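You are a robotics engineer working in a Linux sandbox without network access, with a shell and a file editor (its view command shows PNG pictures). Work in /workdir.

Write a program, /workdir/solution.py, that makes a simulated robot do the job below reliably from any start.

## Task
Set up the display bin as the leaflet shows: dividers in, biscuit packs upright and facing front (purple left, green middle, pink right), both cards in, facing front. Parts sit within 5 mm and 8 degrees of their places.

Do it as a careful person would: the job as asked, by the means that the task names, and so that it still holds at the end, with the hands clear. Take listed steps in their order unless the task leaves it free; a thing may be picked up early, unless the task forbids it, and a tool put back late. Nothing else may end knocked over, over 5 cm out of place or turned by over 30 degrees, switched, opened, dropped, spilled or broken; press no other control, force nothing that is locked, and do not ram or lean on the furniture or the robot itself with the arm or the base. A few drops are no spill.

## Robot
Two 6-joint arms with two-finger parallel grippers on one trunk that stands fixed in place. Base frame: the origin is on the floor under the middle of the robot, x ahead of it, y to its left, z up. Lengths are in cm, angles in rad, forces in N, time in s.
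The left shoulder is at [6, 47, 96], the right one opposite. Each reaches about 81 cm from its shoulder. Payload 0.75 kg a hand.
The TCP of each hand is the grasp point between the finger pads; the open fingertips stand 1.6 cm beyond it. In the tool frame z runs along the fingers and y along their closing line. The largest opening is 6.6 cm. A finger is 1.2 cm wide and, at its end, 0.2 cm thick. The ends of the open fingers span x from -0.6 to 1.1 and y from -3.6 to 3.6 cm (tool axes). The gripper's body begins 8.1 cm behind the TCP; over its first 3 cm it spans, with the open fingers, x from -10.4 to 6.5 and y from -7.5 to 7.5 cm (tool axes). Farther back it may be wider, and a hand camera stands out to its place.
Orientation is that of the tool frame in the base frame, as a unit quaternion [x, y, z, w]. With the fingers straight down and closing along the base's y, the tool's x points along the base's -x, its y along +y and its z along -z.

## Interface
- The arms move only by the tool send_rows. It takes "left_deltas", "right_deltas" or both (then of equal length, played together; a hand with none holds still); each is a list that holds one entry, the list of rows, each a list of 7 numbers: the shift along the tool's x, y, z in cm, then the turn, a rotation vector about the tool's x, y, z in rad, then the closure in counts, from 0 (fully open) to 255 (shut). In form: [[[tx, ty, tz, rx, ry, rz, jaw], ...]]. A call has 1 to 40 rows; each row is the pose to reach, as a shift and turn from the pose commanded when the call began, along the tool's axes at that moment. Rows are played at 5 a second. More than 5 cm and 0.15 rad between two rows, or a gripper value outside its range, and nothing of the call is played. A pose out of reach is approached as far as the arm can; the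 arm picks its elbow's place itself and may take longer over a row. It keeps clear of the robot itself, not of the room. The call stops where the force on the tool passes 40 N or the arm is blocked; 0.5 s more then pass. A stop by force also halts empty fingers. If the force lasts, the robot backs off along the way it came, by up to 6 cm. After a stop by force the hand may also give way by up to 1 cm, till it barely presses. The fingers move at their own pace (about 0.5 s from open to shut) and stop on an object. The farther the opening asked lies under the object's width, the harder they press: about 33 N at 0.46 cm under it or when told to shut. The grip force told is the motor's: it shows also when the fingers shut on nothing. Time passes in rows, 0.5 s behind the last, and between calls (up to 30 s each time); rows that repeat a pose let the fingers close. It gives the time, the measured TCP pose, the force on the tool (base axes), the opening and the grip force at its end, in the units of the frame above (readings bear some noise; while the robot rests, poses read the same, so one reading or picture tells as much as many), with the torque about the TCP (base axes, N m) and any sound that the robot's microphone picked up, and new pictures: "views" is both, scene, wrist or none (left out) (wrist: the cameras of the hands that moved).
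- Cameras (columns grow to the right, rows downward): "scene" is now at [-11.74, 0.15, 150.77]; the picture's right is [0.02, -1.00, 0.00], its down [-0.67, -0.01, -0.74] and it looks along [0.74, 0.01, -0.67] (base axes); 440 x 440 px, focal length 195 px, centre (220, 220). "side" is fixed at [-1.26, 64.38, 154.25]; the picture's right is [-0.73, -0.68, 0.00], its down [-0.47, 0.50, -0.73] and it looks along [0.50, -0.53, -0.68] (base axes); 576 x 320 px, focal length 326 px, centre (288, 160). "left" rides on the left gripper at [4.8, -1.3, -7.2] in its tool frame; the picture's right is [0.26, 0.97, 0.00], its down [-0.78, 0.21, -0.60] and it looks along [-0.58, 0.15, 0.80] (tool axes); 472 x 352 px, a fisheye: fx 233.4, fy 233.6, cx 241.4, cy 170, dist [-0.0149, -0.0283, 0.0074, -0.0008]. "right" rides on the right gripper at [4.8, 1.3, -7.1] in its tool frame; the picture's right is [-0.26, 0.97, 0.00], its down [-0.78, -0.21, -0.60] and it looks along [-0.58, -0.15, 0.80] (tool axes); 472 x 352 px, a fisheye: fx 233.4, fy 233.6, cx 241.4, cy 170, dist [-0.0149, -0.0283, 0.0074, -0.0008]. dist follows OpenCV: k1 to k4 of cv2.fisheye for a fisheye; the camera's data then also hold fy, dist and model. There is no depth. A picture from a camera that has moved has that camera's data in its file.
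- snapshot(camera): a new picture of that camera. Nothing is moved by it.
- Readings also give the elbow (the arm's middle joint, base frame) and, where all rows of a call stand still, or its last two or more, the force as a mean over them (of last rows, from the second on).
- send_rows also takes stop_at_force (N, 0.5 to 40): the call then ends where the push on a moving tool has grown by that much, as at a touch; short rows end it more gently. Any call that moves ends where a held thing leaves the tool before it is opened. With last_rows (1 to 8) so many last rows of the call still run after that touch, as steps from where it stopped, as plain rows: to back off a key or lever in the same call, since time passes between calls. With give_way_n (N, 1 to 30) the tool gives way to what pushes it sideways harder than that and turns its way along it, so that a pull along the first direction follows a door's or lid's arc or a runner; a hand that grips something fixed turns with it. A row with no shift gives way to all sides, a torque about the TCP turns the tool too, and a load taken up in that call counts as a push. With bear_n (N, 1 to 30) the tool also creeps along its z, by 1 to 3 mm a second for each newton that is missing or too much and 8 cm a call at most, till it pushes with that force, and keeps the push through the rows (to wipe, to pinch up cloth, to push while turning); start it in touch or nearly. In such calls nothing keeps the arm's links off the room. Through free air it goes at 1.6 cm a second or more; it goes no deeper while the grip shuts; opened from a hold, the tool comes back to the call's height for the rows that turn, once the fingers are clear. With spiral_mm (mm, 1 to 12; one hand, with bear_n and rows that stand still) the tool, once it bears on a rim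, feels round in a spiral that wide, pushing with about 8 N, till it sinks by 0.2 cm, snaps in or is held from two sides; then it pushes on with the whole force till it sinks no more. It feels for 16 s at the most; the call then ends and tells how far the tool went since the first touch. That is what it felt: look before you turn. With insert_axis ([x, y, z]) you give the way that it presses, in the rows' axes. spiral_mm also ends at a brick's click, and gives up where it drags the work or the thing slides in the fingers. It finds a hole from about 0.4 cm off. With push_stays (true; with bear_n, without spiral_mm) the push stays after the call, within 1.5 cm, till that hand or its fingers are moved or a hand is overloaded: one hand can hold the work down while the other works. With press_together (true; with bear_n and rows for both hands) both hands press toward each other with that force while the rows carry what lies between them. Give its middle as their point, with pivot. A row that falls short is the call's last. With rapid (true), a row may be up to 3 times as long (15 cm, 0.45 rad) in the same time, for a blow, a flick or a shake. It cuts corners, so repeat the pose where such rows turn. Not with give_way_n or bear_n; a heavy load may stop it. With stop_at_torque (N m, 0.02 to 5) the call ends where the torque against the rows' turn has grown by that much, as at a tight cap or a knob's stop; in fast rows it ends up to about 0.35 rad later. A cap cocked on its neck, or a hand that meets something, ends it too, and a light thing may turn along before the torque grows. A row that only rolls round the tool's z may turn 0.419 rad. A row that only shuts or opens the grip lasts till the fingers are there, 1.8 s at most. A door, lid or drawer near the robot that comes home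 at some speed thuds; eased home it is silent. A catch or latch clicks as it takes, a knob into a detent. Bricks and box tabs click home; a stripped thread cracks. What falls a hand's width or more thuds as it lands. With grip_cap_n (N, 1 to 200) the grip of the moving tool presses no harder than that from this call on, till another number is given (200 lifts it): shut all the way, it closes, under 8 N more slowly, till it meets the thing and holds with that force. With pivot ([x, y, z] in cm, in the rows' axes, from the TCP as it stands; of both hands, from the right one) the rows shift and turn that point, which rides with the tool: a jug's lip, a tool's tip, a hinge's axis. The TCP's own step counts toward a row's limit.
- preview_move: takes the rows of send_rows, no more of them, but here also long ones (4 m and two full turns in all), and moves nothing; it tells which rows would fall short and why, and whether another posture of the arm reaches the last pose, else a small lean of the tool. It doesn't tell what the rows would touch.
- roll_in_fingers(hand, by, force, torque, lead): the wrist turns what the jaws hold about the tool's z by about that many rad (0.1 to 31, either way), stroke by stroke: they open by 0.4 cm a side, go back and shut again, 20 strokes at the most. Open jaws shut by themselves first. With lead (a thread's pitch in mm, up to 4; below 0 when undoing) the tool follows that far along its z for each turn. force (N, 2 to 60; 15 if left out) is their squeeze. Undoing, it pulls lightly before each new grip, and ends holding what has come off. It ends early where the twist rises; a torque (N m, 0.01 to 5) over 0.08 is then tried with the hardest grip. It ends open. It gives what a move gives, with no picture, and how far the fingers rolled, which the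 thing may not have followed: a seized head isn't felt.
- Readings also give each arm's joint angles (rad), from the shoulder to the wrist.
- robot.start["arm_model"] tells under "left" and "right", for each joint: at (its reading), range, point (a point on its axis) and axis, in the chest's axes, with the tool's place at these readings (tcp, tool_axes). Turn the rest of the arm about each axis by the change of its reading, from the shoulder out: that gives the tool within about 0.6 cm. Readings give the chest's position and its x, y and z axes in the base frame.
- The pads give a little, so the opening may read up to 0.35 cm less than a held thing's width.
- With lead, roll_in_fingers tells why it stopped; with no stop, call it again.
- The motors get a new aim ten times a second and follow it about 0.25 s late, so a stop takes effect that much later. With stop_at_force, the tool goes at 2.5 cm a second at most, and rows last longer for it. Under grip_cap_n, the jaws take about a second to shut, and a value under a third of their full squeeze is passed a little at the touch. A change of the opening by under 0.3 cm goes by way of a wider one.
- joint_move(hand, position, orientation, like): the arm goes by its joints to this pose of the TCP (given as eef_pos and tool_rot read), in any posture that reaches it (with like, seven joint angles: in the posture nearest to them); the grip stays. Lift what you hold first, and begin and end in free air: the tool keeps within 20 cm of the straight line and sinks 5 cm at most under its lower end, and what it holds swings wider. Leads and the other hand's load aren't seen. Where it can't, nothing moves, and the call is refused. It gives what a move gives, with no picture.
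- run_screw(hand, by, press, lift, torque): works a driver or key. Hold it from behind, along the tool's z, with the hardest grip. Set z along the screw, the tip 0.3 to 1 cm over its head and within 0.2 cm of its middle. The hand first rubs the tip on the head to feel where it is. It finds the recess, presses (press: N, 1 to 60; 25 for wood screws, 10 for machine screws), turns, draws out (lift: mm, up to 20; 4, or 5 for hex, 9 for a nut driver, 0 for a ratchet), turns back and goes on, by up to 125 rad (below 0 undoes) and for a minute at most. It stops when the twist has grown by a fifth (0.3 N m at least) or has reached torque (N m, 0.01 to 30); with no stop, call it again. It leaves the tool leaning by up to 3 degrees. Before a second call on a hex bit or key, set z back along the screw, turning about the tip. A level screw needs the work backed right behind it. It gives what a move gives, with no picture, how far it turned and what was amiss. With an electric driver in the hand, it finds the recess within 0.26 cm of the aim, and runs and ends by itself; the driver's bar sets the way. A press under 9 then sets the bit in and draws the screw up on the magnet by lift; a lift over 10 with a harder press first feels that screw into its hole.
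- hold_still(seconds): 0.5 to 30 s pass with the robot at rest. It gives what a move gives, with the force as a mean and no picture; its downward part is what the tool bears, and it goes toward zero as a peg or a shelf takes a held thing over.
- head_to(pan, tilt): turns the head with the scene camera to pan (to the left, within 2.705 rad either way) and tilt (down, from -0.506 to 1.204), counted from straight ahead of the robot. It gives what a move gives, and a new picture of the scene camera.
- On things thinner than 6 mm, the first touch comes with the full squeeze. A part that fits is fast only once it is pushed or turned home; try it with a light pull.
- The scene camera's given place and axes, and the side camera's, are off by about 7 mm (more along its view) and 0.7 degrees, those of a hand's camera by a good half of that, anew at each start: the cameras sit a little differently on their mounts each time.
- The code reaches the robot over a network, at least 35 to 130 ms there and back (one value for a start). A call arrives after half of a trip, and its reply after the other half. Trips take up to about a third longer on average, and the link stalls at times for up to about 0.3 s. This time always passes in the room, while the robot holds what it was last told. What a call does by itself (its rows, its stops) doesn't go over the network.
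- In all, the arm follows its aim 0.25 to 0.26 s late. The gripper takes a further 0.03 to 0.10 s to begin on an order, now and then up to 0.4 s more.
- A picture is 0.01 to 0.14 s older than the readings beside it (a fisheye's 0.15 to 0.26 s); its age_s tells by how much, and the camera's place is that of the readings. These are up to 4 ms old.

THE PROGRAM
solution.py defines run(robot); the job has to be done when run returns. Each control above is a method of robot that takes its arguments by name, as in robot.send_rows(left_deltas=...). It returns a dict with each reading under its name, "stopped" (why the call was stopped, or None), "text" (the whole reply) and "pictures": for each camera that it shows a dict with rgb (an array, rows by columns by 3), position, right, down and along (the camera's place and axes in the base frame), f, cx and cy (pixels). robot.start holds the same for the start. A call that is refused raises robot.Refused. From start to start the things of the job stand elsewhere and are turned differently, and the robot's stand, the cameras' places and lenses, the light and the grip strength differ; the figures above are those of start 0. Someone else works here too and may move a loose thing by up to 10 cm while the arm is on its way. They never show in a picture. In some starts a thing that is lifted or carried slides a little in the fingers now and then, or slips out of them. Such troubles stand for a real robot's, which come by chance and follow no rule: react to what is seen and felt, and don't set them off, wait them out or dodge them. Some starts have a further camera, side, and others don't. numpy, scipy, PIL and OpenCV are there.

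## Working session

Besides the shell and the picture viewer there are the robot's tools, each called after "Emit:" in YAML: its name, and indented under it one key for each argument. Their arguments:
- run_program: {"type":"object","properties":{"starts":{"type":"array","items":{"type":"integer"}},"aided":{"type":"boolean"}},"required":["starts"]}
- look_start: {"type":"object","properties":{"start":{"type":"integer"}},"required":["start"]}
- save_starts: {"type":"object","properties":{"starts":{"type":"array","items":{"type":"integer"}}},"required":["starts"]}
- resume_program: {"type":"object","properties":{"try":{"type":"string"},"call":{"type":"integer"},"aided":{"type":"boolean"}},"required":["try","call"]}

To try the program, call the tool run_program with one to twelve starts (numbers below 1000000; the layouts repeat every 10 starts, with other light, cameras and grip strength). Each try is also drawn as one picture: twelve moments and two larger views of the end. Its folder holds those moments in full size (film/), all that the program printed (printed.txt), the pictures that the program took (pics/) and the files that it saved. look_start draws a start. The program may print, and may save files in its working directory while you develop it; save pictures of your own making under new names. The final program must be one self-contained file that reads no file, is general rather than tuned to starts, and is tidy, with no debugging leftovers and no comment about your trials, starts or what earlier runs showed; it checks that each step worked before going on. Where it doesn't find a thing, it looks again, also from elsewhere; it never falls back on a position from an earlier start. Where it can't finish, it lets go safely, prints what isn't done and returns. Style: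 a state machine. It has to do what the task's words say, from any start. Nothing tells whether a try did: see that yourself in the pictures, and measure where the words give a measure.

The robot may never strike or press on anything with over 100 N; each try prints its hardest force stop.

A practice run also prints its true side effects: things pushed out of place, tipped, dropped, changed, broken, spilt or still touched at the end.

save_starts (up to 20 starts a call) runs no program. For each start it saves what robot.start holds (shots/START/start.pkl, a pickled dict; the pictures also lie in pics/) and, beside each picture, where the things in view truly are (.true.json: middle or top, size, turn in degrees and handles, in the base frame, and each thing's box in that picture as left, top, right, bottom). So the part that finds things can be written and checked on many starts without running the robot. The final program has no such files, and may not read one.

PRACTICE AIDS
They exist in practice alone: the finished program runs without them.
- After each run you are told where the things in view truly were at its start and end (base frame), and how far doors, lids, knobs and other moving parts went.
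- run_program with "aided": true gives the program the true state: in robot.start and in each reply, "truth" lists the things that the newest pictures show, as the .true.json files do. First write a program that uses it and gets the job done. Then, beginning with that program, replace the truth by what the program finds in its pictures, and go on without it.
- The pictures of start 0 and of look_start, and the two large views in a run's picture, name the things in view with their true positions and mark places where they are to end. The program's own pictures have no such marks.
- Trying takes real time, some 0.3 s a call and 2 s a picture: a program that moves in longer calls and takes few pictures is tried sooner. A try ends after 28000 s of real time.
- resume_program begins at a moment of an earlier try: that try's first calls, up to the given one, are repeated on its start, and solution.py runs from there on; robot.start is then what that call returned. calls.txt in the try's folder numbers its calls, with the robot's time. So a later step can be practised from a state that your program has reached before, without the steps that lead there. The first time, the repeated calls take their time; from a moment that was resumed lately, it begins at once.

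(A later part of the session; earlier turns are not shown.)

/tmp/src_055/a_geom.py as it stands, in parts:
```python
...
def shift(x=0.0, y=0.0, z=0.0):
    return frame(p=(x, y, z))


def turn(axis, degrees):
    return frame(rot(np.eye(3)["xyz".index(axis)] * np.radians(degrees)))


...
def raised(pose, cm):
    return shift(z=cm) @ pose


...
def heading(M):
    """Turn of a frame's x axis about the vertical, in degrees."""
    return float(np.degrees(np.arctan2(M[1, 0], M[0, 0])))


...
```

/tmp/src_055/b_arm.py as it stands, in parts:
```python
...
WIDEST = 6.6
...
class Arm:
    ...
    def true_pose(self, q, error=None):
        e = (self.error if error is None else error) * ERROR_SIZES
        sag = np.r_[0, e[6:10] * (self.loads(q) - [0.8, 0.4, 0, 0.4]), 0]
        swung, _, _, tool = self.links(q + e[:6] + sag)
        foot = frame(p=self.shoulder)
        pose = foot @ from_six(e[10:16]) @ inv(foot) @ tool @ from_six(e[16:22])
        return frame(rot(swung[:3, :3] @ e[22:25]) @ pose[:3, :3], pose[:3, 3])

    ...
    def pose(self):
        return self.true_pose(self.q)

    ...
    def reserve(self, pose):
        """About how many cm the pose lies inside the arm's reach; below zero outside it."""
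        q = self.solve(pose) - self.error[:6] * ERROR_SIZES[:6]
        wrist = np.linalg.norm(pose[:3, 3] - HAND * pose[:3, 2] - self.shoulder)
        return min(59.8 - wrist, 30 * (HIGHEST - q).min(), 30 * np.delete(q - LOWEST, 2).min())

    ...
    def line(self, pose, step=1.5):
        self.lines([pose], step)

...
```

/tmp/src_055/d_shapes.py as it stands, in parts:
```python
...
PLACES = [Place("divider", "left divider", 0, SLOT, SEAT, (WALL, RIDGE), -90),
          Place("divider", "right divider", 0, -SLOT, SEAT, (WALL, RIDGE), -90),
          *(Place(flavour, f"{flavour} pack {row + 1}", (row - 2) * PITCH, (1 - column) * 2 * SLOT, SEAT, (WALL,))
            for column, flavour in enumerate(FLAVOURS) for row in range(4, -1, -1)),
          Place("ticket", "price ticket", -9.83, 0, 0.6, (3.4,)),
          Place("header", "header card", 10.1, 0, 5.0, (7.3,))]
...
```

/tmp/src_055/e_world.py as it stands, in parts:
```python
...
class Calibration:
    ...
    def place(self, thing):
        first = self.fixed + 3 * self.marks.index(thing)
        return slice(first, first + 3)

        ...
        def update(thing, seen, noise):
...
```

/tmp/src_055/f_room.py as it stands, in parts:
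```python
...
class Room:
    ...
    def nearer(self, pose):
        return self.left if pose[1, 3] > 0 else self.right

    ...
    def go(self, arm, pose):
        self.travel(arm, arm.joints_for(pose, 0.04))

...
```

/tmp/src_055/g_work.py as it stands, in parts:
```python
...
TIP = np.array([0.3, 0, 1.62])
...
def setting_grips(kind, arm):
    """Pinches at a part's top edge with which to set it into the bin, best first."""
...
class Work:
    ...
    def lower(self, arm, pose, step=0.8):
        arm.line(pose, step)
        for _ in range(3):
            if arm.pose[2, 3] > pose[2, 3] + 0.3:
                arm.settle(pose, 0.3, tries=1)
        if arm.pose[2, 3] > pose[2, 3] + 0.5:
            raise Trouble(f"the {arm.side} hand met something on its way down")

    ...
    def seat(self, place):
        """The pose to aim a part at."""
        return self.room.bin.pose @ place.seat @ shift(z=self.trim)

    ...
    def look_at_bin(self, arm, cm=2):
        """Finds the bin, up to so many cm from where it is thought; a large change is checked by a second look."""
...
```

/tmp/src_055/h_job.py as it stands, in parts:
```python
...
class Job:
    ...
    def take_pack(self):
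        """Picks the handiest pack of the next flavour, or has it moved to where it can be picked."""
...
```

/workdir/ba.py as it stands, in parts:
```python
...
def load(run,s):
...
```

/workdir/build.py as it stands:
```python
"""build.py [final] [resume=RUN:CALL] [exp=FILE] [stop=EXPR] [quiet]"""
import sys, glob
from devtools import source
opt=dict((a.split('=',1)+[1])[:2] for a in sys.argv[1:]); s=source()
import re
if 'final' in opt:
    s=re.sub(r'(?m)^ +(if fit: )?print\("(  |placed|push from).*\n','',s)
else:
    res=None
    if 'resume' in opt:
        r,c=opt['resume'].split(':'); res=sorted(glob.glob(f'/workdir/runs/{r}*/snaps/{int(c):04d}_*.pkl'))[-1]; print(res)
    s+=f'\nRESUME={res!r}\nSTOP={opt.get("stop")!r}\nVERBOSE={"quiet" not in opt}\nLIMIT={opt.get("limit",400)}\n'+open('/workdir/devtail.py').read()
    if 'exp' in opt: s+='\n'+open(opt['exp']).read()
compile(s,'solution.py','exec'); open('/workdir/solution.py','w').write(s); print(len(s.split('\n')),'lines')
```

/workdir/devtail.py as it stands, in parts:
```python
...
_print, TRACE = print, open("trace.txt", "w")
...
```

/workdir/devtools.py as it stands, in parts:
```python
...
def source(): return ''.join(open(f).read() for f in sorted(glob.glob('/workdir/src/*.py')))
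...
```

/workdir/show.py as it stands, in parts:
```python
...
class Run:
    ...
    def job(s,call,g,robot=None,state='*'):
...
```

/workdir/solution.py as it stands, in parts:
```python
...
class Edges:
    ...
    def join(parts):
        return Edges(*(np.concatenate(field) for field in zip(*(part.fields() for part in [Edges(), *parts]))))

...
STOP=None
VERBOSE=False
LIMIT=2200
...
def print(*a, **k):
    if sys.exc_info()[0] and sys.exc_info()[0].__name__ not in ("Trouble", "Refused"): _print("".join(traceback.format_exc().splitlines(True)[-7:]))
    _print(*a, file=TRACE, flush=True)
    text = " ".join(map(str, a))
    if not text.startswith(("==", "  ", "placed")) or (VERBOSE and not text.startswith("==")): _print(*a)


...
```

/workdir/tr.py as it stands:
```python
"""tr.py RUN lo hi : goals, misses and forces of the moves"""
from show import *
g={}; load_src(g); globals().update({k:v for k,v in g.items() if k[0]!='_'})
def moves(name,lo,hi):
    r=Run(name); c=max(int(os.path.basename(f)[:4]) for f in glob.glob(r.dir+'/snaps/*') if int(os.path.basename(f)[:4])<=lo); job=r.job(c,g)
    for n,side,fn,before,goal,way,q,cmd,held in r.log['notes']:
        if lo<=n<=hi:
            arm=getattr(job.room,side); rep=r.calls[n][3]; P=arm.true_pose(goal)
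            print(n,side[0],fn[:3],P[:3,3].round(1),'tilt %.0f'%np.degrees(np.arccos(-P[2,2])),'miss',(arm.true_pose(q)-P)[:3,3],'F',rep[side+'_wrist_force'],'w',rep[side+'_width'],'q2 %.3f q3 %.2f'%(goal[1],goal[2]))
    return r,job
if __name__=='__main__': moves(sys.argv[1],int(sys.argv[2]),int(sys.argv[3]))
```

Emit:
run_program:
  starts: [1007,1000]
  aided: true

```text
start 1007: the program ran to its end; ended at 1977 s after 1080 calls; force stops 0; side effects: none; picture: runs/057_start1007/film.png
truly, at the start (base frame, cm): bin divider middle [75.6, -31.4, 77.6], turned -121.0 degrees; bin divider middle [78.2, -33.0, 77.6], turned -121.0 degrees; price ticket middle [72.9, -29.8, 77.0], turned -121.0 degrees; header card middle [80.8, -34.6, 78.2], turned -121.0 degrees; blueberry biscuit pack middle [57.6, -46.6, 75.0], turned -60.0 degrees; blueberry biscuit pack middle [38.3, 21.2, 75.0], turned -90.0 degrees; blueberry biscuit pack middle [72.2, 33.8, 75.0], turned -78.0 degrees; blueberry biscuit pack middle [34.7, -31.8, 75.0], turned -119.0 degrees; blueberry biscuit pack middle [48.3, 21.2, 75.0], turned -106.0 degrees; matcha biscuit pack middle [56.9, -33.7, 75.0], turned 81.0 degrees; matcha biscuit pack middle [55.4, 33.2, 75.0], turned -56.0 degrees; matcha biscuit pack middle [39.4, -44.5, 75.0], turned -102.0 degrees; matcha biscuit pack middle [55.0, 45.0, 75.0], turned -91.0 degrees; matcha biscuit pack middle [68.2, 45.7, 75.0], turned -115.0 degrees; strawberry biscuit pack middle [34.9, 32.4, 75.0], turned -73.0 degrees; strawberry biscuit pack middle [32.0, -15.1, 75.0], turned -87.0 degrees
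truly, at the end (base frame, cm): bin divider middle [50.7, 3.5, 77.5], turned 177.0 degrees; bin divider middle [50.3, -5.1, 77.5], turned 177.0 degrees; price ticket middle [40.8, -0.5, 77.1], turned -93.0 degrees; header card middle [60.9, -1.3, 82.7], turned -93.0 degrees; blueberry biscuit pack middle [57.5, 7.5, 77.2], turned -93.0 degrees; blueberry biscuit pack middle [51.1, 7.4, 77.2], turned -93.0 degrees; blueberry biscuit pack middle [44.7, 7.7, 77.2], turned -93.0 degrees; blueberry biscuit pack middle [47.9, 7.7, 77.2], turned -93.0 degrees; blueberry biscuit pack middle [54.3, 7.6, 77.2], turned -93.0 degrees; matcha biscuit pack middle [47.2, -0.6, 77.3], turned -93.0 degrees; matcha biscuit pack middle [53.6, -0.8, 77.3], turned -93.0 degrees; matcha biscuit pack middle [50.4, -0.9, 77.3], turned -93.0 degrees; matcha biscuit pack middle [56.8, -1.2, 77.3], turned -93.0 degrees; matcha biscuit pack middle [44.0, -0.6, 77.3], turned -93.0 degrees; strawberry biscuit pack middle [47.1, -9.3, 77.2], turned -93.0 degrees; strawberry biscuit pack middle [50.3, -9.3, 77.2], turned -93.0 degrees
right divider, shift_pack: a pack is not where it was
right divider, pull_rack: the right hand met something on its way down
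right divider, pull_rack: the right hand met something on its way down
purple pack 2, hand_over: the right hand was stopped on its way
push from [71.02 34.42] -77 expect [70.3  34.31] -46
pink pack 3, take_pack: the right hand was stopped
push from [ 58.59 -19.36] -66 expect [ 58.87 -19.73] -80
calls 1080 pictures 183 robot time 1977.4 real 1281 cpu 199

start 1000: the program ran to its end; ended at 1907 s after 1014 calls; force stops 0; side effects: none; picture: runs/057_start1000/film.png
truly, at the start (base frame, cm): bin divider middle [72.4, -35.4, 77.6], turned -90.0 degrees; bin divider middle [75.4, -35.4, 77.6], turned -90.0 degrees; price ticket middle [69.2, -35.5, 77.0], turned -90.0 degrees; header card middle [78.4, -35.4, 78.2], turned -90.0 degrees; blueberry biscuit pack middle [59.7, -44.3, 75.0], turned -117.0 degrees; blueberry biscuit pack middle [41.5, 21.9, 75.0], turned -100.0 degrees; blueberry biscuit pack middle [63.7, 31.8, 75.0], turned -56.0 degrees; blueberry biscuit pack middle [33.4, -33.4, 75.0], turned -134.0 degrees; blueberry biscuit pack middle [54.2, 20.1, 75.0], turned -110.0 degrees; matcha biscuit pack middle [46.8, -32.9, 75.0], turned -99.0 degrees; matcha biscuit pack middle [52.2, 31.8, 75.0], turned -94.0 degrees; matcha biscuit pack middle [48.6, -47.6, 75.0], turned -101.0 degrees; matcha biscuit pack middle [52.5, 48.5, 75.0], turned -94.0 degrees; matcha biscuit pack middle [77.4, 39.0, 75.0], turned -92.0 degrees; strawberry biscuit pack middle [42.9, 32.2, 75.0], turned -93.0 degrees; strawberry biscuit pack middle [41.6, -19.9, 75.0], turned -70.0 degrees
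truly, at the end (base frame, cm): bin divider middle [50.8, 4.7, 77.5], turned -178.0 degrees; bin divider middle [51.1, -3.8, 77.5], turned -178.0 degrees; price ticket middle [41.3, 0.1, 77.1], turned -88.0 degrees; header card middle [61.4, 0.8, 82.7], turned -88.0 degrees; blueberry biscuit pack middle [57.2, 9.1, 77.3], turned -88.0 degrees; blueberry biscuit pack middle [47.7, 8.8, 77.2], turned -88.0 degrees; blueberry biscuit pack middle [50.9, 9.0, 77.2], turned -88.0 degrees; blueberry biscuit pack middle [44.5, 8.6, 77.2], turned -88.0 degrees; blueberry biscuit pack middle [54.1, 9.0, 77.2], turned -88.0 degrees; matcha biscuit pack middle [47.7, 0.4, 77.3], turned -88.0 degrees; matcha biscuit pack middle [54.1, 0.4, 77.3], turned -88.0 degrees; matcha biscuit pack middle [50.9, 0.4, 77.3], turned -88.0 degrees; matcha biscuit pack middle [57.3, 0.4, 77.3], turned -88.0 degrees; matcha biscuit pack middle [44.6, 0.3, 77.3], turned -88.0 degrees; strawberry biscuit pack middle [54.7, -7.7, 77.2], turned -88.0 degrees; strawberry biscuit pack middle [51.5, -7.9, 77.2], turned -88.0 degrees
push from [77.85 38.19] -93 expect [78.5  39.97] -167
push from [64.91 19.5 ] -105 expect [64.63 18.75] -76
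calls 1014 pictures 175 robot time 1907.0 real 1217 cpu 198
```

```bash
cd /workdir && cp /tmp/final_055.py solution.py; cat > t71.py <<'EOF'
import pickle,sys,re,numpy as np
for run in sys.argv[1:]:
    L=pickle.load(open(f'runs/{run}/log.pkl','rb'))
    print(run)
    hist={}
    for n,name,kw,r in L['calls']:
        t=r.get('truth')
        if not t: continue
        th=t['things'] if isinstance(t,dict) else t
        dv=[x for x in th if x['name']=='bin divider' and abs(x['centre'][1])<14 and x['centre'][2]<77.6]
        if len(dv)<2: continue
        c=np.mean([x['centre'][:2] for x in dv],0); a=np.radians((dv[0]['yaw']+90)%180-90)
        R=np.array([[np.cos(a),np.sin(a)],[-np.sin(a),np.cos(a)]])
        for x in th:
            if 'pack' not in x['name']: continue
            p=R@(np.array(x['centre'][:2])-c)
            if abs(p[0])<8 and abs(p[1])<10 and 76.5<x['centre'][2]<78.2 and x['tilt']>50:
                k=(x['name'][:4],round(p[0]/3.2))
                h=hist.setdefault(k,[])
                e=(n,x['tilt'],round(p[0]-3.2*k[1],1),x['centre'][2])
                if not h or abs(h[-1][1]-e[1])>=1 or h[-1][3]!=e[3]: h.append(e)
    for k,h in hist.items(): print(k,' '.join('%d:t%d,x%+.1f,z%.1f'%e for e in h))
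EOF
python t71.py 057_start1007 057_start1000; grep '^placed' runs/057_start1007/trace.txt | head -19
```

```text
057_start1007
('blue', 2) 347:t89,x-0.0,z77.8 348:t88,x-0.1,z77.3 349:t89,x-0.1,z77.3 608:t90,x-0.2,z77.3 1036:t89,x+0.0,z77.3 1038:t88,x-0.0,z77.3 1039:t86,x-0.0,z77.3 1040:t85,x-0.0,z77.3 1045:t77,x+0.2,z77.2 1050:t75,x+0.2,z77.2
('blue', 1) 384:t90,x-0.1,z77.6 385:t90,x-0.1,z77.3 386:t91,x-0.1,z77.3 1036:t89,x+0.0,z77.3 1038:t86,x+0.1,z77.3 1039:t79,x+0.2,z77.3 1040:t78,x+0.2,z77.3 1044:t78,x+0.2,z77.2 1045:t74,x+0.3,z77.2 1046:t73,x+0.2,z77.2 1050:t71,x+0.2,z77.2
('blue', 0) 418:t90,x-0.1,z77.3 1036:t89,x+0.0,z77.3 1037:t87,x+0.1,z77.3 1038:t84,x+0.1,z77.3 1039:t76,x+0.2,z77.2 1044:t75,x+0.2,z77.2 1045:t71,x+0.2,z77.2 1050:t70,x+0.2,z77.2
('blue', -1) 483:t89,x-0.0,z77.5 484:t90,x-0.1,z77.3 1036:t89,x-0.0,z77.3 1037:t87,x+0.1,z77.3 1038:t83,x+0.1,z77.3 1039:t76,x+0.2,z77.2 1044:t75,x+0.2,z77.2 1045:t71,x+0.2,z77.2 1046:t70,x+0.2,z77.2
('blue', -2) 529:t90,x-0.1,z77.4 530:t90,x-0.1,z77.3 1036:t89,x+0.0,z77.3 1037:t88,x+0.1,z77.3 1038:t84,x+0.1,z77.3 1039:t76,x+0.2,z77.2 1045:t72,x+0.2,z77.2 1050:t70,x+0.2,z77.2
('matc', 2) 567:t89,x-0.0,z77.5 568:t90,x-0.2,z77.3 1038:t91,x-0.1,z77.3
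('matc', 1) 607:t90,x-0.0,z77.8 608:t90,x-0.1,z77.3 1036:t89,x-0.1,z77.3 1037:t90,x-0.0,z77.3
('matc', 0) 647:t89,x-0.1,z77.4 648:t90,x-0.1,z77.3
('matc', -1) 687:t89,x-0.1,z77.6 688:t90,x-0.1,z77.3 1036:t89,x-0.1,z77.3 1037:t90,x-0.1,z77.3
('matc', -2) 741:t89,x-0.1,z77.5 742:t90,x-0.1,z77.3 1038:t88,x-0.0,z77.3 1039:t89,x-0.1,z77.3 1040:t88,x-0.1,z77.3 1044:t89,x-0.1,z77.3 1045:t88,x-0.1,z77.3 1046:t89,x-0.1,z77.3 1051:t88,x-0.0,z77.3
('stra', 0) 869:t90,x-0.1,z77.3 1036:t88,x-0.1,z77.3 1037:t87,x-0.1,z77.3 1038:t84,x+0.0,z77.3 1039:t77,x+0.3,z77.2 1040:t76,x+0.3,z77.2 1045:t72,x+0.2,z77.2 1050:t70,x+0.2,z77.2
('stra', -1) 905:t89,x-0.1,z77.6 906:t90,x-0.1,z77.3 952:t89,x-0.0,z77.3 953:t90,x-0.1,z77.3 1036:t87,x-0.0,z77.3 1037:t84,x+0.0,z77.3 1038:t77,x+0.2,z77.2 1039:t74,x+0.2,z77.2 1040:t73,x+0.2,z77.2 1045:t70,x+0.2,z77.1 1046:t70,x+0.2,z77.2
057_start1000
('blue', 2) 304:t90,x-0.2,z77.5 305:t90,x-0.2,z77.3 306:t91,x-0.1,z77.3 969:t90,x-0.1,z77.3 970:t89,x-0.1,z77.3 971:t90,x-0.1,z77.3 972:t88,x-0.1,z77.3 978:t87,x-0.1,z77.3 979:t86,x-0.0,z77.3 984:t83,x+0.0,z77.3 985:t82,x+0.1,z77.3 989:t80,x+0.1,z77.3
('blue', 1) 341:t89,x-0.2,z77.4 342:t90,x-0.2,z77.3 970:t89,x-0.2,z77.3 971:t88,x-0.1,z77.3 972:t86,x-0.0,z77.3 978:t80,x+0.1,z77.3 979:t78,x+0.2,z77.3 983:t77,x+0.2,z77.2 984:t75,x+0.2,z77.2 995:t74,x+0.2,z77.2
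('blue', 0) 377:t90,x-0.1,z77.4 378:t90,x-0.1,z77.3 969:t89,x-0.1,z77.3 970:t87,x-0.1,z77.3 971:t85,x+0.0,z77.3 972:t81,x+0.1,z77.3 975:t80,x+0.1,z77.3 978:t76,x+0.3,z77.2 983:t75,x+0.2,z77.2 984:t72,x+0.2,z77.2
('blue', -1) 412:t89,x-0.2,z77.6 413:t90,x-0.2,z77.3 465:t88,x-0.1,z77.3 466:t87,x-0.1,z77.3 969:t85,x-0.1,z77.3 970:t79,x+0.1,z77.3 971:t75,x+0.2,z77.2 972:t72,x+0.2,z77.2 978:t70,x+0.2,z77.1 979:t70,x+0.2,z77.2
('blue', -2) 464:t90,x-0.1,z77.5 465:t90,x-0.2,z77.3 970:t87,x-0.1,z77.3 971:t81,x+0.1,z77.3 972:t77,x+0.2,z77.2 978:t74,x+0.2,z77.2 983:t73,x+0.2,z77.2 984:t70,x+0.2,z77.2
('matc', 2) 503:t89,x-0.1,z77.5 504:t89,x-0.2,z77.3 505:t91,x-0.2,z77.3 539:t90,x-0.2,z77.3
('matc', 1) 537:t89,x-0.1,z77.4 538:t90,x-0.2,z77.3 581:t89,x-0.2,z77.3 582:t90,x-0.2,z77.3 970:t89,x-0.1,z77.3 971:t90,x-0.1,z77.3
('matc', 0) 580:t90,x-0.2,z77.4 581:t90,x-0.2,z77.3 970:t89,x-0.1,z77.3 971:t90,x-0.1,z77.3 972:t89,x-0.1,z77.3 973:t90,x-0.1,z77.3
('matc', -1) 615:t90,x-0.2,z77.4 616:t90,x-0.2,z77.3 970:t89,x-0.1,z77.3 971:t90,x-0.1,z77.3
('matc', -2) 675:t89,x-0.1,z77.4 676:t89,x-0.2,z77.3 969:t90,x-0.2,z77.3 970:t88,x-0.0,z77.3 971:t87,x+0.0,z77.3 978:t86,x+0.0,z77.3 984:t85,x+0.0,z77.3
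('stra', 1) 748:t89,x-0.0,z77.6 749:t90,x-0.1,z77.3 970:t88,x+0.1,z77.3 971:t86,x+0.0,z77.3 972:t81,x+0.2,z77.3 978:t76,x+0.3,z77.2 983:t75,x+0.3,z77.2 984:t73,x+0.3,z77.2 989:t72,x+0.3,z77.2
('stra', 0) 784:t89,x-0.0,z77.4 785:t90,x-0.1,z77.3 969:t89,x-0.1,z77.3 970:t88,x+0.1,z77.3 971:t86,x+0.0,z77.3 972:t79,x+0.2,z77.3 973:t78,x+0.3,z77.3 978:t75,x+0.3,z77.2 984:t72,x+0.3,z77.2 989:t71,x+0.3,z77.2
placed left divider 0.95/51 [ 0.7  1.3 -0.6 -0.9 -0.2  0.3]
placed right divider 0.88/68 [ 0.4  1.4 -0.8  0.9 -0.1 -0.3]
placed purple pack 5 0.91/38 [-1.  -1.1  0.3  0.6 -1.   0.7]
placed purple pack 4 0.90/37 [-0.  -1.3  0.5  0.6  0.3 -0.3]
placed purple pack 3 0.93/32 [ 1.4 -0.9 -0.2  0.1 -0.1  0.5]
placed purple pack 2 0.82/33 [-0.2 -0.8 -0.   0.1 -0.7  0.3]
placed purple pack 1 0.88/33 [ 1.8 -0.8 -0.3  0.1 -0.1 -0.1]
placed green pack 5 0.93/38 [ 1.1 -1.3  0.5  0.7  0.6 -0.2]
placed green pack 4 0.74/38 [-0.9 -1.   0.3  0.2  0.4  0. ]
placed green pack 3 0.90/33 [-0.2 -0.7  0.1  0.2 -0.3  0.3]
placed green pack 2 0.92/33 [-1.3 -0.4  0.2  0.3 -0.8  0.2]
placed green pack 1 0.90/33 [ 1.  -0.6  0.   0.2  0.8  0.1]
placed pink pack 5 0.95/33 [ 0.6 -0.8 -0.1  0.1  0.   0.2]
placed pink pack 4 0.90/31 [ 0.9 -0.8  0.4  0.4  0.5  0. ]
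placed pink pack 3 0.92/33 [-0.2 -0.8 -0.4  0.2 -0.1  0.2]
placed pink pack 2 0.76/33 [ 1.4 -0.1  0.2  0.2  0.8 -0.3]
placed pink pack 1 0.90/33 [-1.3 -0.6 -0.5  0.1 -0.3  0.5]
placed price ticket 0.97/66 [ 0.6  1.2 -0.3 -0.1 -0.4  0.1]
placed header card 0.73/90 [-1.   2.1 -1.6  0.9 -0.2  0.2]
```

```bash
cd /workdir; ls runs/057_start1007/snaps | tail -6; python tr.py 057_start1007 1026 1056 | cut -c1-170; cat > exp_p.py <<'EOF'
def tilts(R, label):
    t = R.last.get("truth"); th = t["things"] if isinstance(t, dict) else t
    dv = [x for x in th if x["name"] == "bin divider"]
    packs = sorted((x for x in th if "pack" in x["name"]), key=lambda x: (x["name"], x["centre"][0]))
    _print(label, R.count, "t%.0f" % R.time, dv and dv[0]["centre"][:2], " ".join(x["name"][0] + str(x["tilt"]) for x in packs),
           [round(f) for f in R.last.get("right_wrist_force", [])], [round(f) for f in R.last.get("left_wrist_force", [])])


def approach(job, pitch=24, height=0.8):
    room, work = job.room, job.work
    arm = room.nearer(job.bin_home)
    touch = shift(-10.6, 0, height) @ turn("y", 180 - pitch) @ shift(0.15, 0, -TIP[2])
    work.look_at_bin(arm.partner)
    arm.opening = WIDEST
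    room.go(arm, raised(room.bin.pose @ shift(-0.8) @ touch, 7))
    work.lower(arm, room.bin.pose @ shift(-0.7) @ touch)
    tilts(room.robot, arm.side)
    return arm, touch


def creep(job, arm, cm, step):
    start = arm.true_pose(arm.goal)
    for k in range(int(round(cm / 1.5))):
        arm.line(shift(*job.room.bin.pose[:3, 0] * 1.5 * (k + 1)) @ start, step)
        tilts(job.room.robot, "step %.2f" % step)


def experiment(job):
    arm, touch = approach(job)
    creep(job, arm, 4.5, 0.04)
    creep(job, arm, 3, 0.1)
    creep(job, arm, 3, 0.2)
EOF
```

```text
1068_return_rack.pkl
1075_choose.pkl
1075_return_rack.pkl
1078_choose.pkl
1078_finish.pkl
1080_None.pkl
1027 r fol [ 36.5 -43.9 101.6] tilt 9 miss [ 0.11  0.06 -0.01] F [4.1, 0.8, -0.1] w 0.77 q2 -0.250 q3 2.00
1028 r fol [34.8 -9.1 88.3] tilt 29 miss [-0.11  0.13  0.04] F [-2.2, -2.5, 0.4] w 6.61 q2 0.282 q3 1.92
1031 r fol [ 36.5 -43.9 101.6] tilt 9 miss [ 0.05  0.09 -0.07] F [4.3, 1.2, 1.1] w 6.61 q2 -0.250 q3 2.00
1032 l fol [30.4  0.1 83.4] tilt 24 miss [-0.07 -0.02 -0.11] F [-1.3, 4.6, -0.1] w 6.61 q2 0.670 q3 1.40
1033 l fol [30.5  0.1 76.4] tilt 24 miss [-0.22  0.07 -0.08] F [-1.2, 3.3, 1.1] w 6.61 q2 0.804 q3 1.42
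1034 l fol [31.2  0.1 76.4] tilt 24 miss [-0.1   0.   -0.01] F [-1.0, 4.0, 1.1] w 6.61 q2 0.811 q3 1.40
1035 l fol [32.5  0.1 76.4] tilt 24 miss [-1.25 -0.54 -0.16] F [-5.9, 4.7, 1.8] w 6.61 q2 0.826 q3 1.37
1036 l fol [34.9  0.6 76.5] tilt 24 miss [-1.79 -0.86 -0.19] F [-7.3, 5.2, 2.0] w 6.61 q2 0.838 q3 1.34
1037 l fol [36.5  0.9 76.6] tilt 24 miss [-2.48 -1.2  -0.19] F [-5.8, 4.6, 0.9] w 6.61 q2 0.851 q3 1.31
1038 l fol [37.8  1.3 76.6] tilt 24 miss [-1.91 -1.04 -0.12] F [-6.9, 4.8, 1.4] w 6.61 q2 0.861 q3 1.29
1039 l fol [39.1  1.1 76.5] tilt 24 miss [-2.45 -1.41 -0.22] F [-7.3, 5.4, 1.0] w 6.61 q2 0.888 q3 1.24
1040 l fol [39.1  1.5 76.6] tilt 24 miss [-2.33 -1.41 -0.48] F [-3.4, -6.7, -3.0] w 6.61 q2 0.876 q3 1.26
1041 r fol [41.2 -9.3 87.7] tilt 34 miss [-0.21  0.18  0.11] F [-2.7, -2.3, 1.2] w 6.61 q2 0.383 q3 1.81
1044 l fol [39.3  1.6 76.6] tilt 23 miss [-2.41 -1.32 -0.39] F [-3.4, -4.0, -2.7] w 6.61 q2 0.875 q3 1.26
1045 l fol [40.4  1.6 76.6] tilt 23 miss [-2.36 -1.43 -0.11] F [-10.2, 6.2, 4.5] w 6.61 q2 0.895 q3 1.22
1046 l fol [40.4  1.7 76.3] tilt 23 miss [-2.26 -1.38 -0.11] F [-5.6, 1.1, 1.6] w 6.61 q2 0.897 q3 1.22
1047 r fol [42.6 -9.3 87.7] tilt 34 miss [-0.04  0.01  0.13] F [-3.3, -2.6, 0.2] w 6.61 q2 0.410 q3 1.76
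1050 l fol [40.9  1.9 76.4] tilt 23 miss [-2.3  -1.45 -0.05] F [-9.4, 5.6, 3.2] w 6.61 q2 0.905 q3 1.20
1051 l fol [40.9  2.  76.3] tilt 23 miss [-2.32 -1.53  0.02] F [-5.1, -2.9, 1.5] w 6.61 q2 0.903 q3 1.21
1052 r fol [43.2 -9.3 87.7] tilt 34 miss [-0.14  0.    0.1 ] F [-2.9, -2.4, -0.3] w 6.61 q2 0.422 q3 1.74
1055 l fol [41.   2.3 76.3] tilt 22 miss [-2.3  -1.42 -0.16] F [-3.7, -3.9, -3.5] w 6.61 q2 0.900 q3 1.21
1056 l fol [41.   2.2 76.4] tilt 22 miss [-2.24 -1.31 -0.27] F [-4.9, -3.4, -3.6] w 6.61 q2 0.899 q3 1.21
```

```bash
cd /workdir && ls runs/057_start1007/snaps | grep -i "return_bin"; N=$(ls runs/057_start1007/snaps | grep return_bin | head -1 | cut -c1-4); python build.py resume=057_start1007:$((10#$N)) exp=exp_p.py quiet
```

```text
1027_return_bin.pkl
/workdir/runs/057_start1007/snaps/1027_return_bin.pkl
2997 lines
```

Emit:
resume_program:
  try: "057_start1007"
  call: 1027
  aided: true

```text
start 1007: the program ran to its end; ended at 1940 s after 13 calls; force stops 0; side effects: w bin is still touched; picture: runs/058_start1007/film.png
truly, at the start (base frame, cm): bin divider middle [75.6, -31.4, 77.6], turned -121.0 degrees; bin divider middle [78.2, -33.0, 77.6], turned -121.0 degrees; price ticket middle [72.9, -29.8, 77.0], turned -121.0 degrees; header card middle [80.8, -34.6, 78.2], turned -121.0 degrees; blueberry biscuit pack middle [57.6, -46.6, 75.0], turned -60.0 degrees; blueberry biscuit pack middle [38.3, 21.2, 75.0], turned -90.0 degrees; blueberry biscuit pack middle [72.2, 33.8, 75.0], turned -78.0 degrees; blueberry biscuit pack middle [34.7, -31.8, 75.0], turned -119.0 degrees; blueberry biscuit pack middle [48.3, 21.2, 75.0], turned -106.0 degrees; matcha biscuit pack middle [56.9, -33.7, 75.0], turned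 81.0 degrees; matcha biscuit pack middle [55.4, 33.2, 75.0], turned -56.0 degrees; matcha biscuit pack middle [39.4, -44.5, 75.0], turned -102.0 degrees; matcha biscuit pack middle [55.0, 45.0, 75.0], turned -91.0 degrees; matcha biscuit pack middle [68.2, 45.7, 75.0], turned -115.0 degrees; strawberry biscuit pack middle [34.9, 32.4, 75.0], turned -73.0 degrees; strawberry biscuit pack middle [32.0, -15.1, 75.0], turned -87.0 degrees
truly, at the end (base frame, cm): bin divider middle [51.1, 2.9, 77.5], turned 173.0 degrees; bin divider middle [50.0, -5.5, 77.5], turned 172.0 degrees; price ticket middle [40.8, -0.1, 77.1], turned -98.0 degrees; header card middle [60.6, -2.8, 82.7], turned -98.0 degrees; blueberry biscuit pack middle [58.3, 6.5, 77.2], turned -98.0 degrees; blueberry biscuit pack middle [51.9, 6.8, 77.2], turned -98.0 degrees; blueberry biscuit pack middle [45.6, 7.6, 77.2], turned -98.0 degrees; blueberry biscuit pack middle [48.7, 7.2, 77.2], turned -98.0 degrees; blueberry biscuit pack middle [54.8, 6.8, 77.3], turned -98.0 degrees; matcha biscuit pack middle [47.3, -0.8, 77.3], turned -98.0 degrees; matcha biscuit pack middle [53.6, -1.6, 77.3], turned -98.0 degrees; matcha biscuit pack middle [50.4, -1.3, 77.3], turned -98.0 degrees; matcha biscuit pack middle [56.8, -2.2, 77.3], turned -98.0 degrees; matcha biscuit pack middle [44.1, -0.6, 77.3], turned -98.0 degrees; strawberry biscuit pack middle [46.5, -9.3, 77.2], turned -98.0 degrees; strawberry biscuit pack middle [49.6, -9.7, 77.2], turned -98.0 degrees
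left 1033 t1903 [43.3, 3.7] b90 b90 b90 b91 b90 m90 m90 m90 m90 m90 s90 s90 [2, 1, 0] [-1, 2, 1]
step 0.04 1034 t1911 [43.3, 3.7] b90 b90 b90 b91 b90 m90 m90 m90 m90 m90 s90 s90 [2, 0, 0] [-3, 3, 0]
step 0.04 1035 t1920 [43.3, 3.7] b90 b90 b90 b91 b90 m90 m90 m90 m90 m90 s90 s90 [1, 0, 0] [-9, 6, 3]
step 0.04 1036 t1928 [44.8, 3.6] b89 b90 b90 b90 b90 m90 m90 m90 m90 m90 s89 s90 [1, 0, 0] [-7, 3, 2]
step 0.10 1037 t1932 [46.3, 3.5] b87 b88 b90 b90 b90 m90 m90 m90 m90 m90 s86 s89 [1, 0, 0] [-9, 5, 2]
step 0.10 1038 t1935 [48.0, 3.3] b74 b77 b86 b90 b90 m90 m90 m90 m90 m90 s72 s76 [1, 0, -1] [-9, 7, 2]
step 0.20 1039 t1938 [49.5, 3.1] b70 b70 b75 b89 b85 m90 m90 m90 m90 m90 s70 s70 [0, -1, 1] [-9, 6, 2]
step 0.20 1040 t1940 [51.1, 2.9] b70 b70 b70 b89 b73 m90 m90 m90 m90 m90 s70 s70 [0, 0, 0] [-8, 7, 1]
calls 1040 pictures 1 robot time 1939.7 real 46 cpu 3
```

```bash
cd /workdir && python - <<'EOF'
s=open('exp_p.py').read()
s=s[:s.index('def experiment')]
open('exp_p0.py','w').write(s)
open('exp_p.py','w').write(s+'''def experiment(job):
    arm, touch = approach(job)
    creep(job, arm, 1.5, 0.1)
    creep(job, arm, 9, 0.02)
''')
EOF
python build.py resume=057_start1007:1027 exp=exp_p.py quiet
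```

```text
/workdir/runs/057_start1007/snaps/1027_return_bin.pkl
2996 lines
```

Emit:
resume_program:
  try: "057_start1007"
  call: 1027
  aided: true

```text
start 1007: the program ran to its end; ended at 2005 s after 19 calls; force stops 0; side effects: w bin is still touched; picture: runs/059_start1007/film.png
truly, at the start (base frame, cm): bin divider middle [75.6, -31.4, 77.6], turned -121.0 degrees; bin divider middle [78.2, -33.0, 77.6], turned -121.0 degrees; price ticket middle [72.9, -29.8, 77.0], turned -121.0 degrees; header card middle [80.8, -34.6, 78.2], turned -121.0 degrees; blueberry biscuit pack middle [57.6, -46.6, 75.0], turned -60.0 degrees; blueberry biscuit pack middle [38.3, 21.2, 75.0], turned -90.0 degrees; blueberry biscuit pack middle [72.2, 33.8, 75.0], turned -78.0 degrees; blueberry biscuit pack middle [34.7, -31.8, 75.0], turned -119.0 degrees; blueberry biscuit pack middle [48.3, 21.2, 75.0], turned -106.0 degrees; matcha biscuit pack middle [56.9, -33.7, 75.0], turned 81.0 degrees; matcha biscuit pack middle [55.4, 33.2, 75.0], turned -56.0 degrees; matcha biscuit pack middle [39.4, -44.5, 75.0], turned -102.0 degrees; matcha biscuit pack middle [55.0, 45.0, 75.0], turned -91.0 degrees; matcha biscuit pack middle [68.2, 45.7, 75.0], turned -115.0 degrees; strawberry biscuit pack middle [34.9, 32.4, 75.0], turned -73.0 degrees; strawberry biscuit pack middle [32.0, -15.1, 75.0], turned -87.0 degrees
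truly, at the end (base frame, cm): bin divider middle [51.1, 3.0, 77.5], turned 172.0 degrees; bin divider middle [49.8, -5.5, 77.5], turned 171.0 degrees; price ticket middle [40.6, 0.1, 77.1], turned -99.0 degrees; header card middle [60.7, -2.9, 82.7], turned -99.0 degrees; blueberry biscuit pack middle [58.0, 6.5, 77.3], turned -99.0 degrees; blueberry biscuit pack middle [51.5, 6.9, 77.3], turned -99.0 degrees; blueberry biscuit pack middle [45.3, 7.8, 77.3], turned -98.0 degrees; blueberry biscuit pack middle [48.4, 7.4, 77.3], turned -99.0 degrees; blueberry biscuit pack middle [54.8, 6.8, 77.3], turned -99.0 degrees; matcha biscuit pack middle [47.2, -0.6, 77.3], turned -99.0 degrees; matcha biscuit pack middle [53.5, -1.6, 77.3], turned -99.0 degrees; matcha biscuit pack middle [50.3, -1.3, 77.3], turned -99.0 degrees; matcha biscuit pack middle [56.6, -2.3, 77.3], turned -99.0 degrees; matcha biscuit pack middle [44.0, -0.4, 77.3], turned -99.0 degrees; strawberry biscuit pack middle [46.2, -9.3, 77.2], turned -99.0 degrees; strawberry biscuit pack middle [49.4, -9.7, 77.2], turned -99.0 degrees
left 1033 t1903 [43.3, 3.7] b90 b90 b90 b91 b90 m90 m90 m90 m90 m90 s90 s90 [2, 0, 0] [-2, 2, 2]
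step 0.10 1034 t1907 [43.3, 3.7] b90 b90 b90 b91 b90 m90 m90 m90 m90 m90 s90 s90 [3, 0, 0] [-4, 4, 1]
step 0.02 1036 t1923 [43.4, 3.7] b90 b90 b90 b90 b90 m90 m90 m90 m90 m90 s90 s90 [1, 0, 0] [-8, 4, 1]
step 0.02 1038 t1939 [44.6, 3.6] b90 b90 b90 b90 b90 m90 m90 m90 m90 m90 s90 s90 [0, 0, -1] [-10, 6, 4]
step 0.02 1040 t1956 [46.3, 3.5] b90 b90 b90 b90 b90 m90 m90 m90 m90 m90 s83 s86 [0, 0, 0] [-9, 6, 2]
step 0.02 1042 t1972 [47.8, 3.4] b90 b90 b90 b90 b90 m90 m90 m90 m90 m90 s73 s75 [1, -1, 0] [-9, 5, 2]
step 0.02 1044 t1988 [49.6, 3.2] b90 b90 b90 b90 b90 m90 m90 m90 m90 m90 s70 s71 [0, 0, 0] [-9, 6, 2]
step 0.02 1046 t2005 [51.1, 3.0] b86 b90 b90 b90 b90 m90 m90 m90 m90 m90 s70 s70 [0, 0, 0] [-10, 5, 2]
calls 1046 pictures 1 robot time 2004.6 real 108 cpu 2
```

```bash
cd /workdir; cat > t72.py <<'EOF'
import glob,os,sys,pickle,itertools,numpy as np
from devtools import source
os.chdir('/tmp'); g={'__name__':'sol'}
import types; m=types.ModuleType('solution'); sys.modules['solution']=m; g=m.__dict__
exec(source()+'\nRESUME=None;STOP=None;VERBOSE=False;LIMIT=1\n'+open('/workdir/devtail.py').read(),g)
globals().update({k:v for k,v in g.items() if k not in('print','__name__')})
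def load(p):
    class U(pickle.Unpickler):
        def persistent_load(self,p): return None if p in("robot","none") else PLACES[p] if isinstance(p,int) else g[p]
    return U(open(p,'rb')).load()[1]
def best(job,pose,place,arm): return max(min(arm.reserve(raised(pose@place.seat@gr,cm)) for cm in (0,place.approach)) for gr in setting_grips(place.kind,arm))
KEY=[PLACES[i] for i in (0,1,2,7,12,18)]
def margins(job,pose): return np.array([[best(job,pose,p,a) for a in job.room.arms] for p in KEY])
if __name__=='__main__':
  for d in sorted(glob.glob('/workdir/runs/05[12]_start*')):
    f=sorted(glob.glob(d+'/snaps/*take_pack.pkl'))[0]; job=load(f); home=job.bin_home
    now=margins(job,job.room.bin.pose); out='%s home %.1f %.1f %+.0f | now g%+.1f/%+.1f h%+.1f/%+.1f'%(d[-2:],*home[:2,3],heading(home),*now[3],*now[5])
    M=margins(job,shift(-4.3)@home); out+=' | straight '+' '.join('%+.1f'%v for v in M.max(1)[2:])
    for yaws in ([0],range(-15,16,3)):
        r=[]
        for a,y in itertools.product(range(-60,61,15),yaws):
            pose=shift(-4.3*np.cos(np.radians(a)),4.3*np.sin(np.radians(a)))@home@turn('z',y); M=margins(job,pose).max(1); r.append((M.min(),a,y,M))
        b=max(r,key=lambda e:e[0]); out+=' | dir %+d yaw %+d: '%b[1:3]+' '.join('%+.1f'%v for v in b[3][2:])
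    print(out,flush=True)
EOF
time python t72.py; sed -n 1,58p src/b_arm.py
```

```text
56 home 52.0 0.3 +0 | now g+3.2/+4.5 h+1.4/+3.2 | straight +4.7 +0.2 +4.2 -2.8 | dir +30 yaw +0: +5.1 +0.9 +2.6 -1.0 | dir +0 yaw +9: +7.9 +2.3 +0.8 +1.2
64 home 51.9 -0.1 +0 | now g+4.4/+3.2 h+3.1/+1.4 | straight +4.5 +0.0 +4.4 -2.9 | dir +30 yaw +0: +5.0 +0.7 +2.9 -1.2 | dir +0 yaw +9: +7.7 +2.1 +1.1 +1.0
66 home 51.9 0.3 +0 | now g+3.5/+4.2 h+1.7/+2.8 | straight +4.7 +0.3 +4.2 -2.8 | dir +30 yaw +0: +5.2 +1.0 +2.7 -1.0 | dir +0 yaw +9: +8.0 +2.4 +0.8 +1.3
68 home 52.3 -0.2 -0 | now g+4.5/+3.2 h+3.1/+1.4 | straight +4.0 -0.2 +4.2 -2.7 | dir -30 yaw +0: +2.4 +0.5 +4.7 -2.6 | dir +0 yaw -9: +0.6 +1.9 +7.5 +0.8
69 home 52.0 -5.0 -0 | now g+2.8/+7.3 h+1.9/+5.2 | straight +1.8 +2.7 +6.7 +0.6 | dir -15 yaw +0: +1.0 +3.2 +7.0 +1.0 | dir -15 yaw +0: +1.0 +3.2 +7.0 +1.0
70 home 52.0 -0.6 -0 | now g+5.2/+3.6 h+3.9/+1.7 | straight +3.9 +0.4 +4.8 -2.7 | dir -30 yaw +0: +2.3 +1.1 +5.3 -0.9 | dir -15 yaw -6: +1.0 +2.3 +7.4 +0.9
71 home 52.0 -0.0 +0 | now g+4.9/+2.8 h+3.6/+0.9 | straight +4.4 -0.1 +4.4 -2.8 | dir -30 yaw +0: +2.9 +0.7 +4.9 -1.3 | dir +0 yaw -9: +1.0 +2.1 +7.7 +1.0
72 home 52.0 -0.5 -1 | now g+5.1/+3.8 h+3.8/+2.0 | straight +3.9 +0.3 +4.8 -2.7 | dir -30 yaw +0: +2.4 +1.0 +5.2 -0.9 | dir -15 yaw -6: +1.0 +2.2 +7.4 +0.8
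73 home 51.2 -0.4 -0 | now g+4.4/+3.3 h+3.1/+1.5 | straight +4.7 +0.8 +5.4 -0.9 | dir -30 yaw +0: +3.2 +1.6 +5.9 -0.3 | dir -15 yaw -6: +1.8 +2.8 +8.0 +1.4
74 home 51.8 -0.1 +0 | now g+5.0/+2.9 h+3.7/+1.0 | straight +4.6 +0.1 +4.5 -2.9 | dir +30 yaw +0: +5.0 +0.8 +3.0 -1.1 | dir +0 yaw +9: +7.8 +2.2 +1.1 +1.1
75 home 51.4 -4.3 +1 | now g+3.3/+6.2 h+2.4/+4.1 | straight +3.0 +2.6 +6.5 +0.5 | dir -30 yaw +0: +1.4 +3.2 +6.8 +0.9 | dir +0 yaw -3: +1.9 +3.3 +7.6 +1.4
76 home 52.0 0.3 +0 | now g+3.5/+4.2 h+1.7/+2.8 | straight +4.7 +0.2 +4.1 -2.9 | dir +30 yaw +0: +5.1 +0.9 +2.6 -1.0 | dir +0 yaw +9: +7.9 +2.3 +0.7 +1.2
77 home 51.1 0.2 +1 | now g+3.2/+4.7 h+1.5/+3.3 | straight +5.4 +0.9 +4.7 -0.9 | dir +30 yaw +0: +5.9 +1.6 +3.2 -0.3 | dir +15 yaw +6: +8.0 +2.8 +1.8 +1.5
78 home 52.4 -0.2 -0 | now g+4.8/+2.9 h+3.4/+1.1 | straight +3.9 -0.2 +4.2 -2.6 | dir -30 yaw +0: +2.4 +0.5 +4.6 -2.6 | dir +0 yaw -9: +0.5 +1.9 +7.4 +0.8
79 home 52.0 -5.1 -0 | now g+3.0/+7.4 h+2.0/+5.4 | straight +1.7 +2.7 +6.6 +0.6 | dir -15 yaw +0: +1.0 +3.2 +6.9 +1.0 | dir -15 yaw +0: +1.0 +3.2 +6.9 +1.0
80 home 52.0 -0.6 -0 | now g+4.0/+3.4 h+2.6/+1.6 | straight +3.9 +0.4 +4.8 -2.6 | dir -30 yaw +0: +2.4 +1.1 +5.3 -0.9 | dir -15 yaw -6: +1.0 +2.3 +7.4 +0.9
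81 home 52.0 0.1 +0 | now g+3.0/+4.8 h+1.2/+3.4 | straight +4.4 -0.1 +4.3 -2.7 | dir +30 yaw +0: +4.9 +0.7 +2.8 -1.3 | dir +0 yaw +9: +7.7 +2.1 +0.9 +1.0
82 home 52.0 -0.5 -1 | now g+4.5/+3.6 h+3.2/+1.8 | straight +3.9 +0.3 +4.8 -2.7 | dir -30 yaw +0: +2.4 +1.1 +5.3 -0.9 | dir -15 yaw -6: +1.0 +2.3 +7.4 +0.9
83 home 51.2 -0.4 -0 | now g+4.7/+3.4 h+3.2/+1.7 | straight +4.7 +0.9 +5.5 -0.8 | dir -30 yaw +0: +3.2 +1.7 +5.9 -0.3 | dir -15 yaw -6: +1.8 +2.9 +8.0 +1.5
84 home 51.8 -0.1 +0 | now g+5.3/+3.0 h+4.1/+1.1 | straight +4.6 +0.0 +4.4 -2.9 | dir +30 yaw +0: +5.0 +0.8 +2.9 -1.1 | dir +0 yaw +9: +7.8 +2.2 +1.1 +1.1
85 home 51.4 -4.3 +1 | now g+4.3/+6.4 h+3.5/+4.3 | straight +2.9 +2.5 +6.5 +0.4 | dir -30 yaw +0: +1.3 +3.2 +6.8 +0.9 | dir +0 yaw -3: +1.8 +3.3 +7.6 +1.4
86 home 51.9 0.3 +0 | now g+2.9/+3.9 h+1.0/+2.6 | straight +4.7 +0.2 +4.2 -2.8 | dir +30 yaw +0: +5.2 +1.0 +2.6 -1.0 | dir +0 yaw +9: +8.0 +2.3 +0.8 +1.3
87 home 51.1 0.2 +1 | now g+3.1/+3.5 h+1.4/+2.0 | straight +5.4 +0.9 +4.8 -0.9 | dir +30 yaw +0: +5.9 +1.6 +3.3 -0.3 | dir +15 yaw +6: +8.0 +2.8 +1.9 +1.5
88 home 52.3 -0.3 -0 | now g+4.5/+3.2 h+3.1/+1.4 | straight +3.9 -0.2 +4.3 -2.6 | dir -30 yaw +0: +2.4 +0.5 +4.7 -2.3 | dir +0 yaw -9: +0.6 +1.9 +7.5 +0.8
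# ---------------------------------------------------------------- arms

UPPER_ARM, FOREARM, HAND, CRANK = 30.594, 30.0, 19.97, np.arctan(0.2)
LOWEST = np.array([-2.9, -1.2, 0.45, -2.7, 0.3, -2.95])
HIGHEST = np.array([2.9, 1.168, 2.7, 2.7, 2.1, 2.95])
WIDEST = 6.6
# How far the true arm may differ from its readings: joint zeros, joint sag, foot, hand, hand's tilt.
ERROR_SIZES = np.r_[np.radians([1.2, 0.5, 0.5, 3.0, 3.0, 3.0]), np.radians([0.3, 0.2, 0.15, 0.15]),
                    spread(0.4, 0.25), spread(0.1, 0.15), np.radians([0.3, 0.3, 0.3])]


def finger_hulls(width):
    """Corner points of the convex pieces of both fingers, in the tool frame."""
    tip = [(-0.15, 0, 1.65), (0.8, 0, 1.65), (0.8, 0.27, 1.65), (-0.15, 0.27, 1.65), (1.65, 1.95, -2.5),
           (1.65, 0.4, -2.5), (-3.0, 0.72, -6.1), (-3.0, 2.6, -6.1), (1.0, 0.72, -6.1), (1.0, 2.6, -6.1)]
    root = [(1.6, 0.4, -2.4), (1.6, 2.0, -2.4), (2.3, 0.45, -3.7), (2.3, 2.2, -3.7), (2.45, 0.5, -4.7),
            (2.45, 2.4, -4.7), (1.5, 0.5, -7.0), (1.5, 3.0, -7.0), (-2.9, 0.7, -7.0), (-2.9, 3.0, -7.0)]
    return [(np.array(piece) + [0, width / 2, 0]) * [1, side, 1] for side in (1, -1) for piece in (tip, root)]


def finger_skin(spacing):
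    """Points along the edges of a shut finger on the +y side."""
    corners = [[(-0.15, 0, 1.65), (-3.0, 0.72, -6.1)], [(-0.15, 0.27, 1.65), (-3.0, 2.6, -6.1)],
               [(0.8, 0, 1.65), (1.65, 0.4, -2.5), (2.45, 0.5, -4.7)],
               [(0.8, 0.27, 1.65), (1.65, 1.95, -2.5), (2.45, 2.4, -4.7)]]
    return np.concatenate([np.linspace(a, b, int(abs(a[2] - b[2]) / spacing) + 1)
                           for line in corners for a, b in zip(line, line[1:])])


def fingers(opening, finger=finger_skin(0.5)):
    return np.r_[finger + [0, opening / 2, 0], (finger + [0, opening / 2, 0]) * [1, -1, 1]]


FINGER_BODY = Solids.box([-3.0, 0, -7.0], [2.45, 3.0, 1.65],
                         [([-7.75, 0, 2.85], [-0.15, 0, 1.65]), ([0, 4.15, 1.68], [0, 0.27, 1.65])])
# The rail, the bracket, the motor and the camera of a hand, and the forearm.
HAND_BOXES = (([-3.4, -7.5, -11.5], [3.2, 7.5, -6.8]), ([-10.6, -2.8, -15], [0, 2.8, -8]),
              ([-4, -4.5, -22], [4.5, 4.5, -8]), ([3, -3, -10], [6.5, 3, -6.2]))
FOREARM_BOX = ([-5, -6, -3], [5, 6, 33])
HAND_SKIN = np.concatenate([skin(*box, 3.5) for box in HAND_BOXES])
HAND_BODY = sum((Solids.box(*box) for box in HAND_BOXES), Solids())
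FOREARM_SKIN, FOREARM_BODY = skin(*FOREARM_BOX, 5.1), Solids.box(*FOREARM_BOX)


def finger_bodies(opening):
    finger = FINGER_BODY.at(shift(y=opening / 2))
    return finger + finger.at(np.diag([1.0, -1, 1, 1]))


class Arm:
    """One arm: its kinematics, what is known of its errors, and its moves."""

    def __init__(self, robot, side):
        self.robot, self.side = robot, side
        self.sign = 1.0 if side == "left" else -1.0
        start = robot.start
        self.shoulder = np.add(start["arm_model"][side]["point"][1], np.round(start["chest position"], 1))
        self.error = np.zeros(len(ERROR_SIZES))
real	1m22.300s
user	1m22.141s
sys	0m0.098s
```

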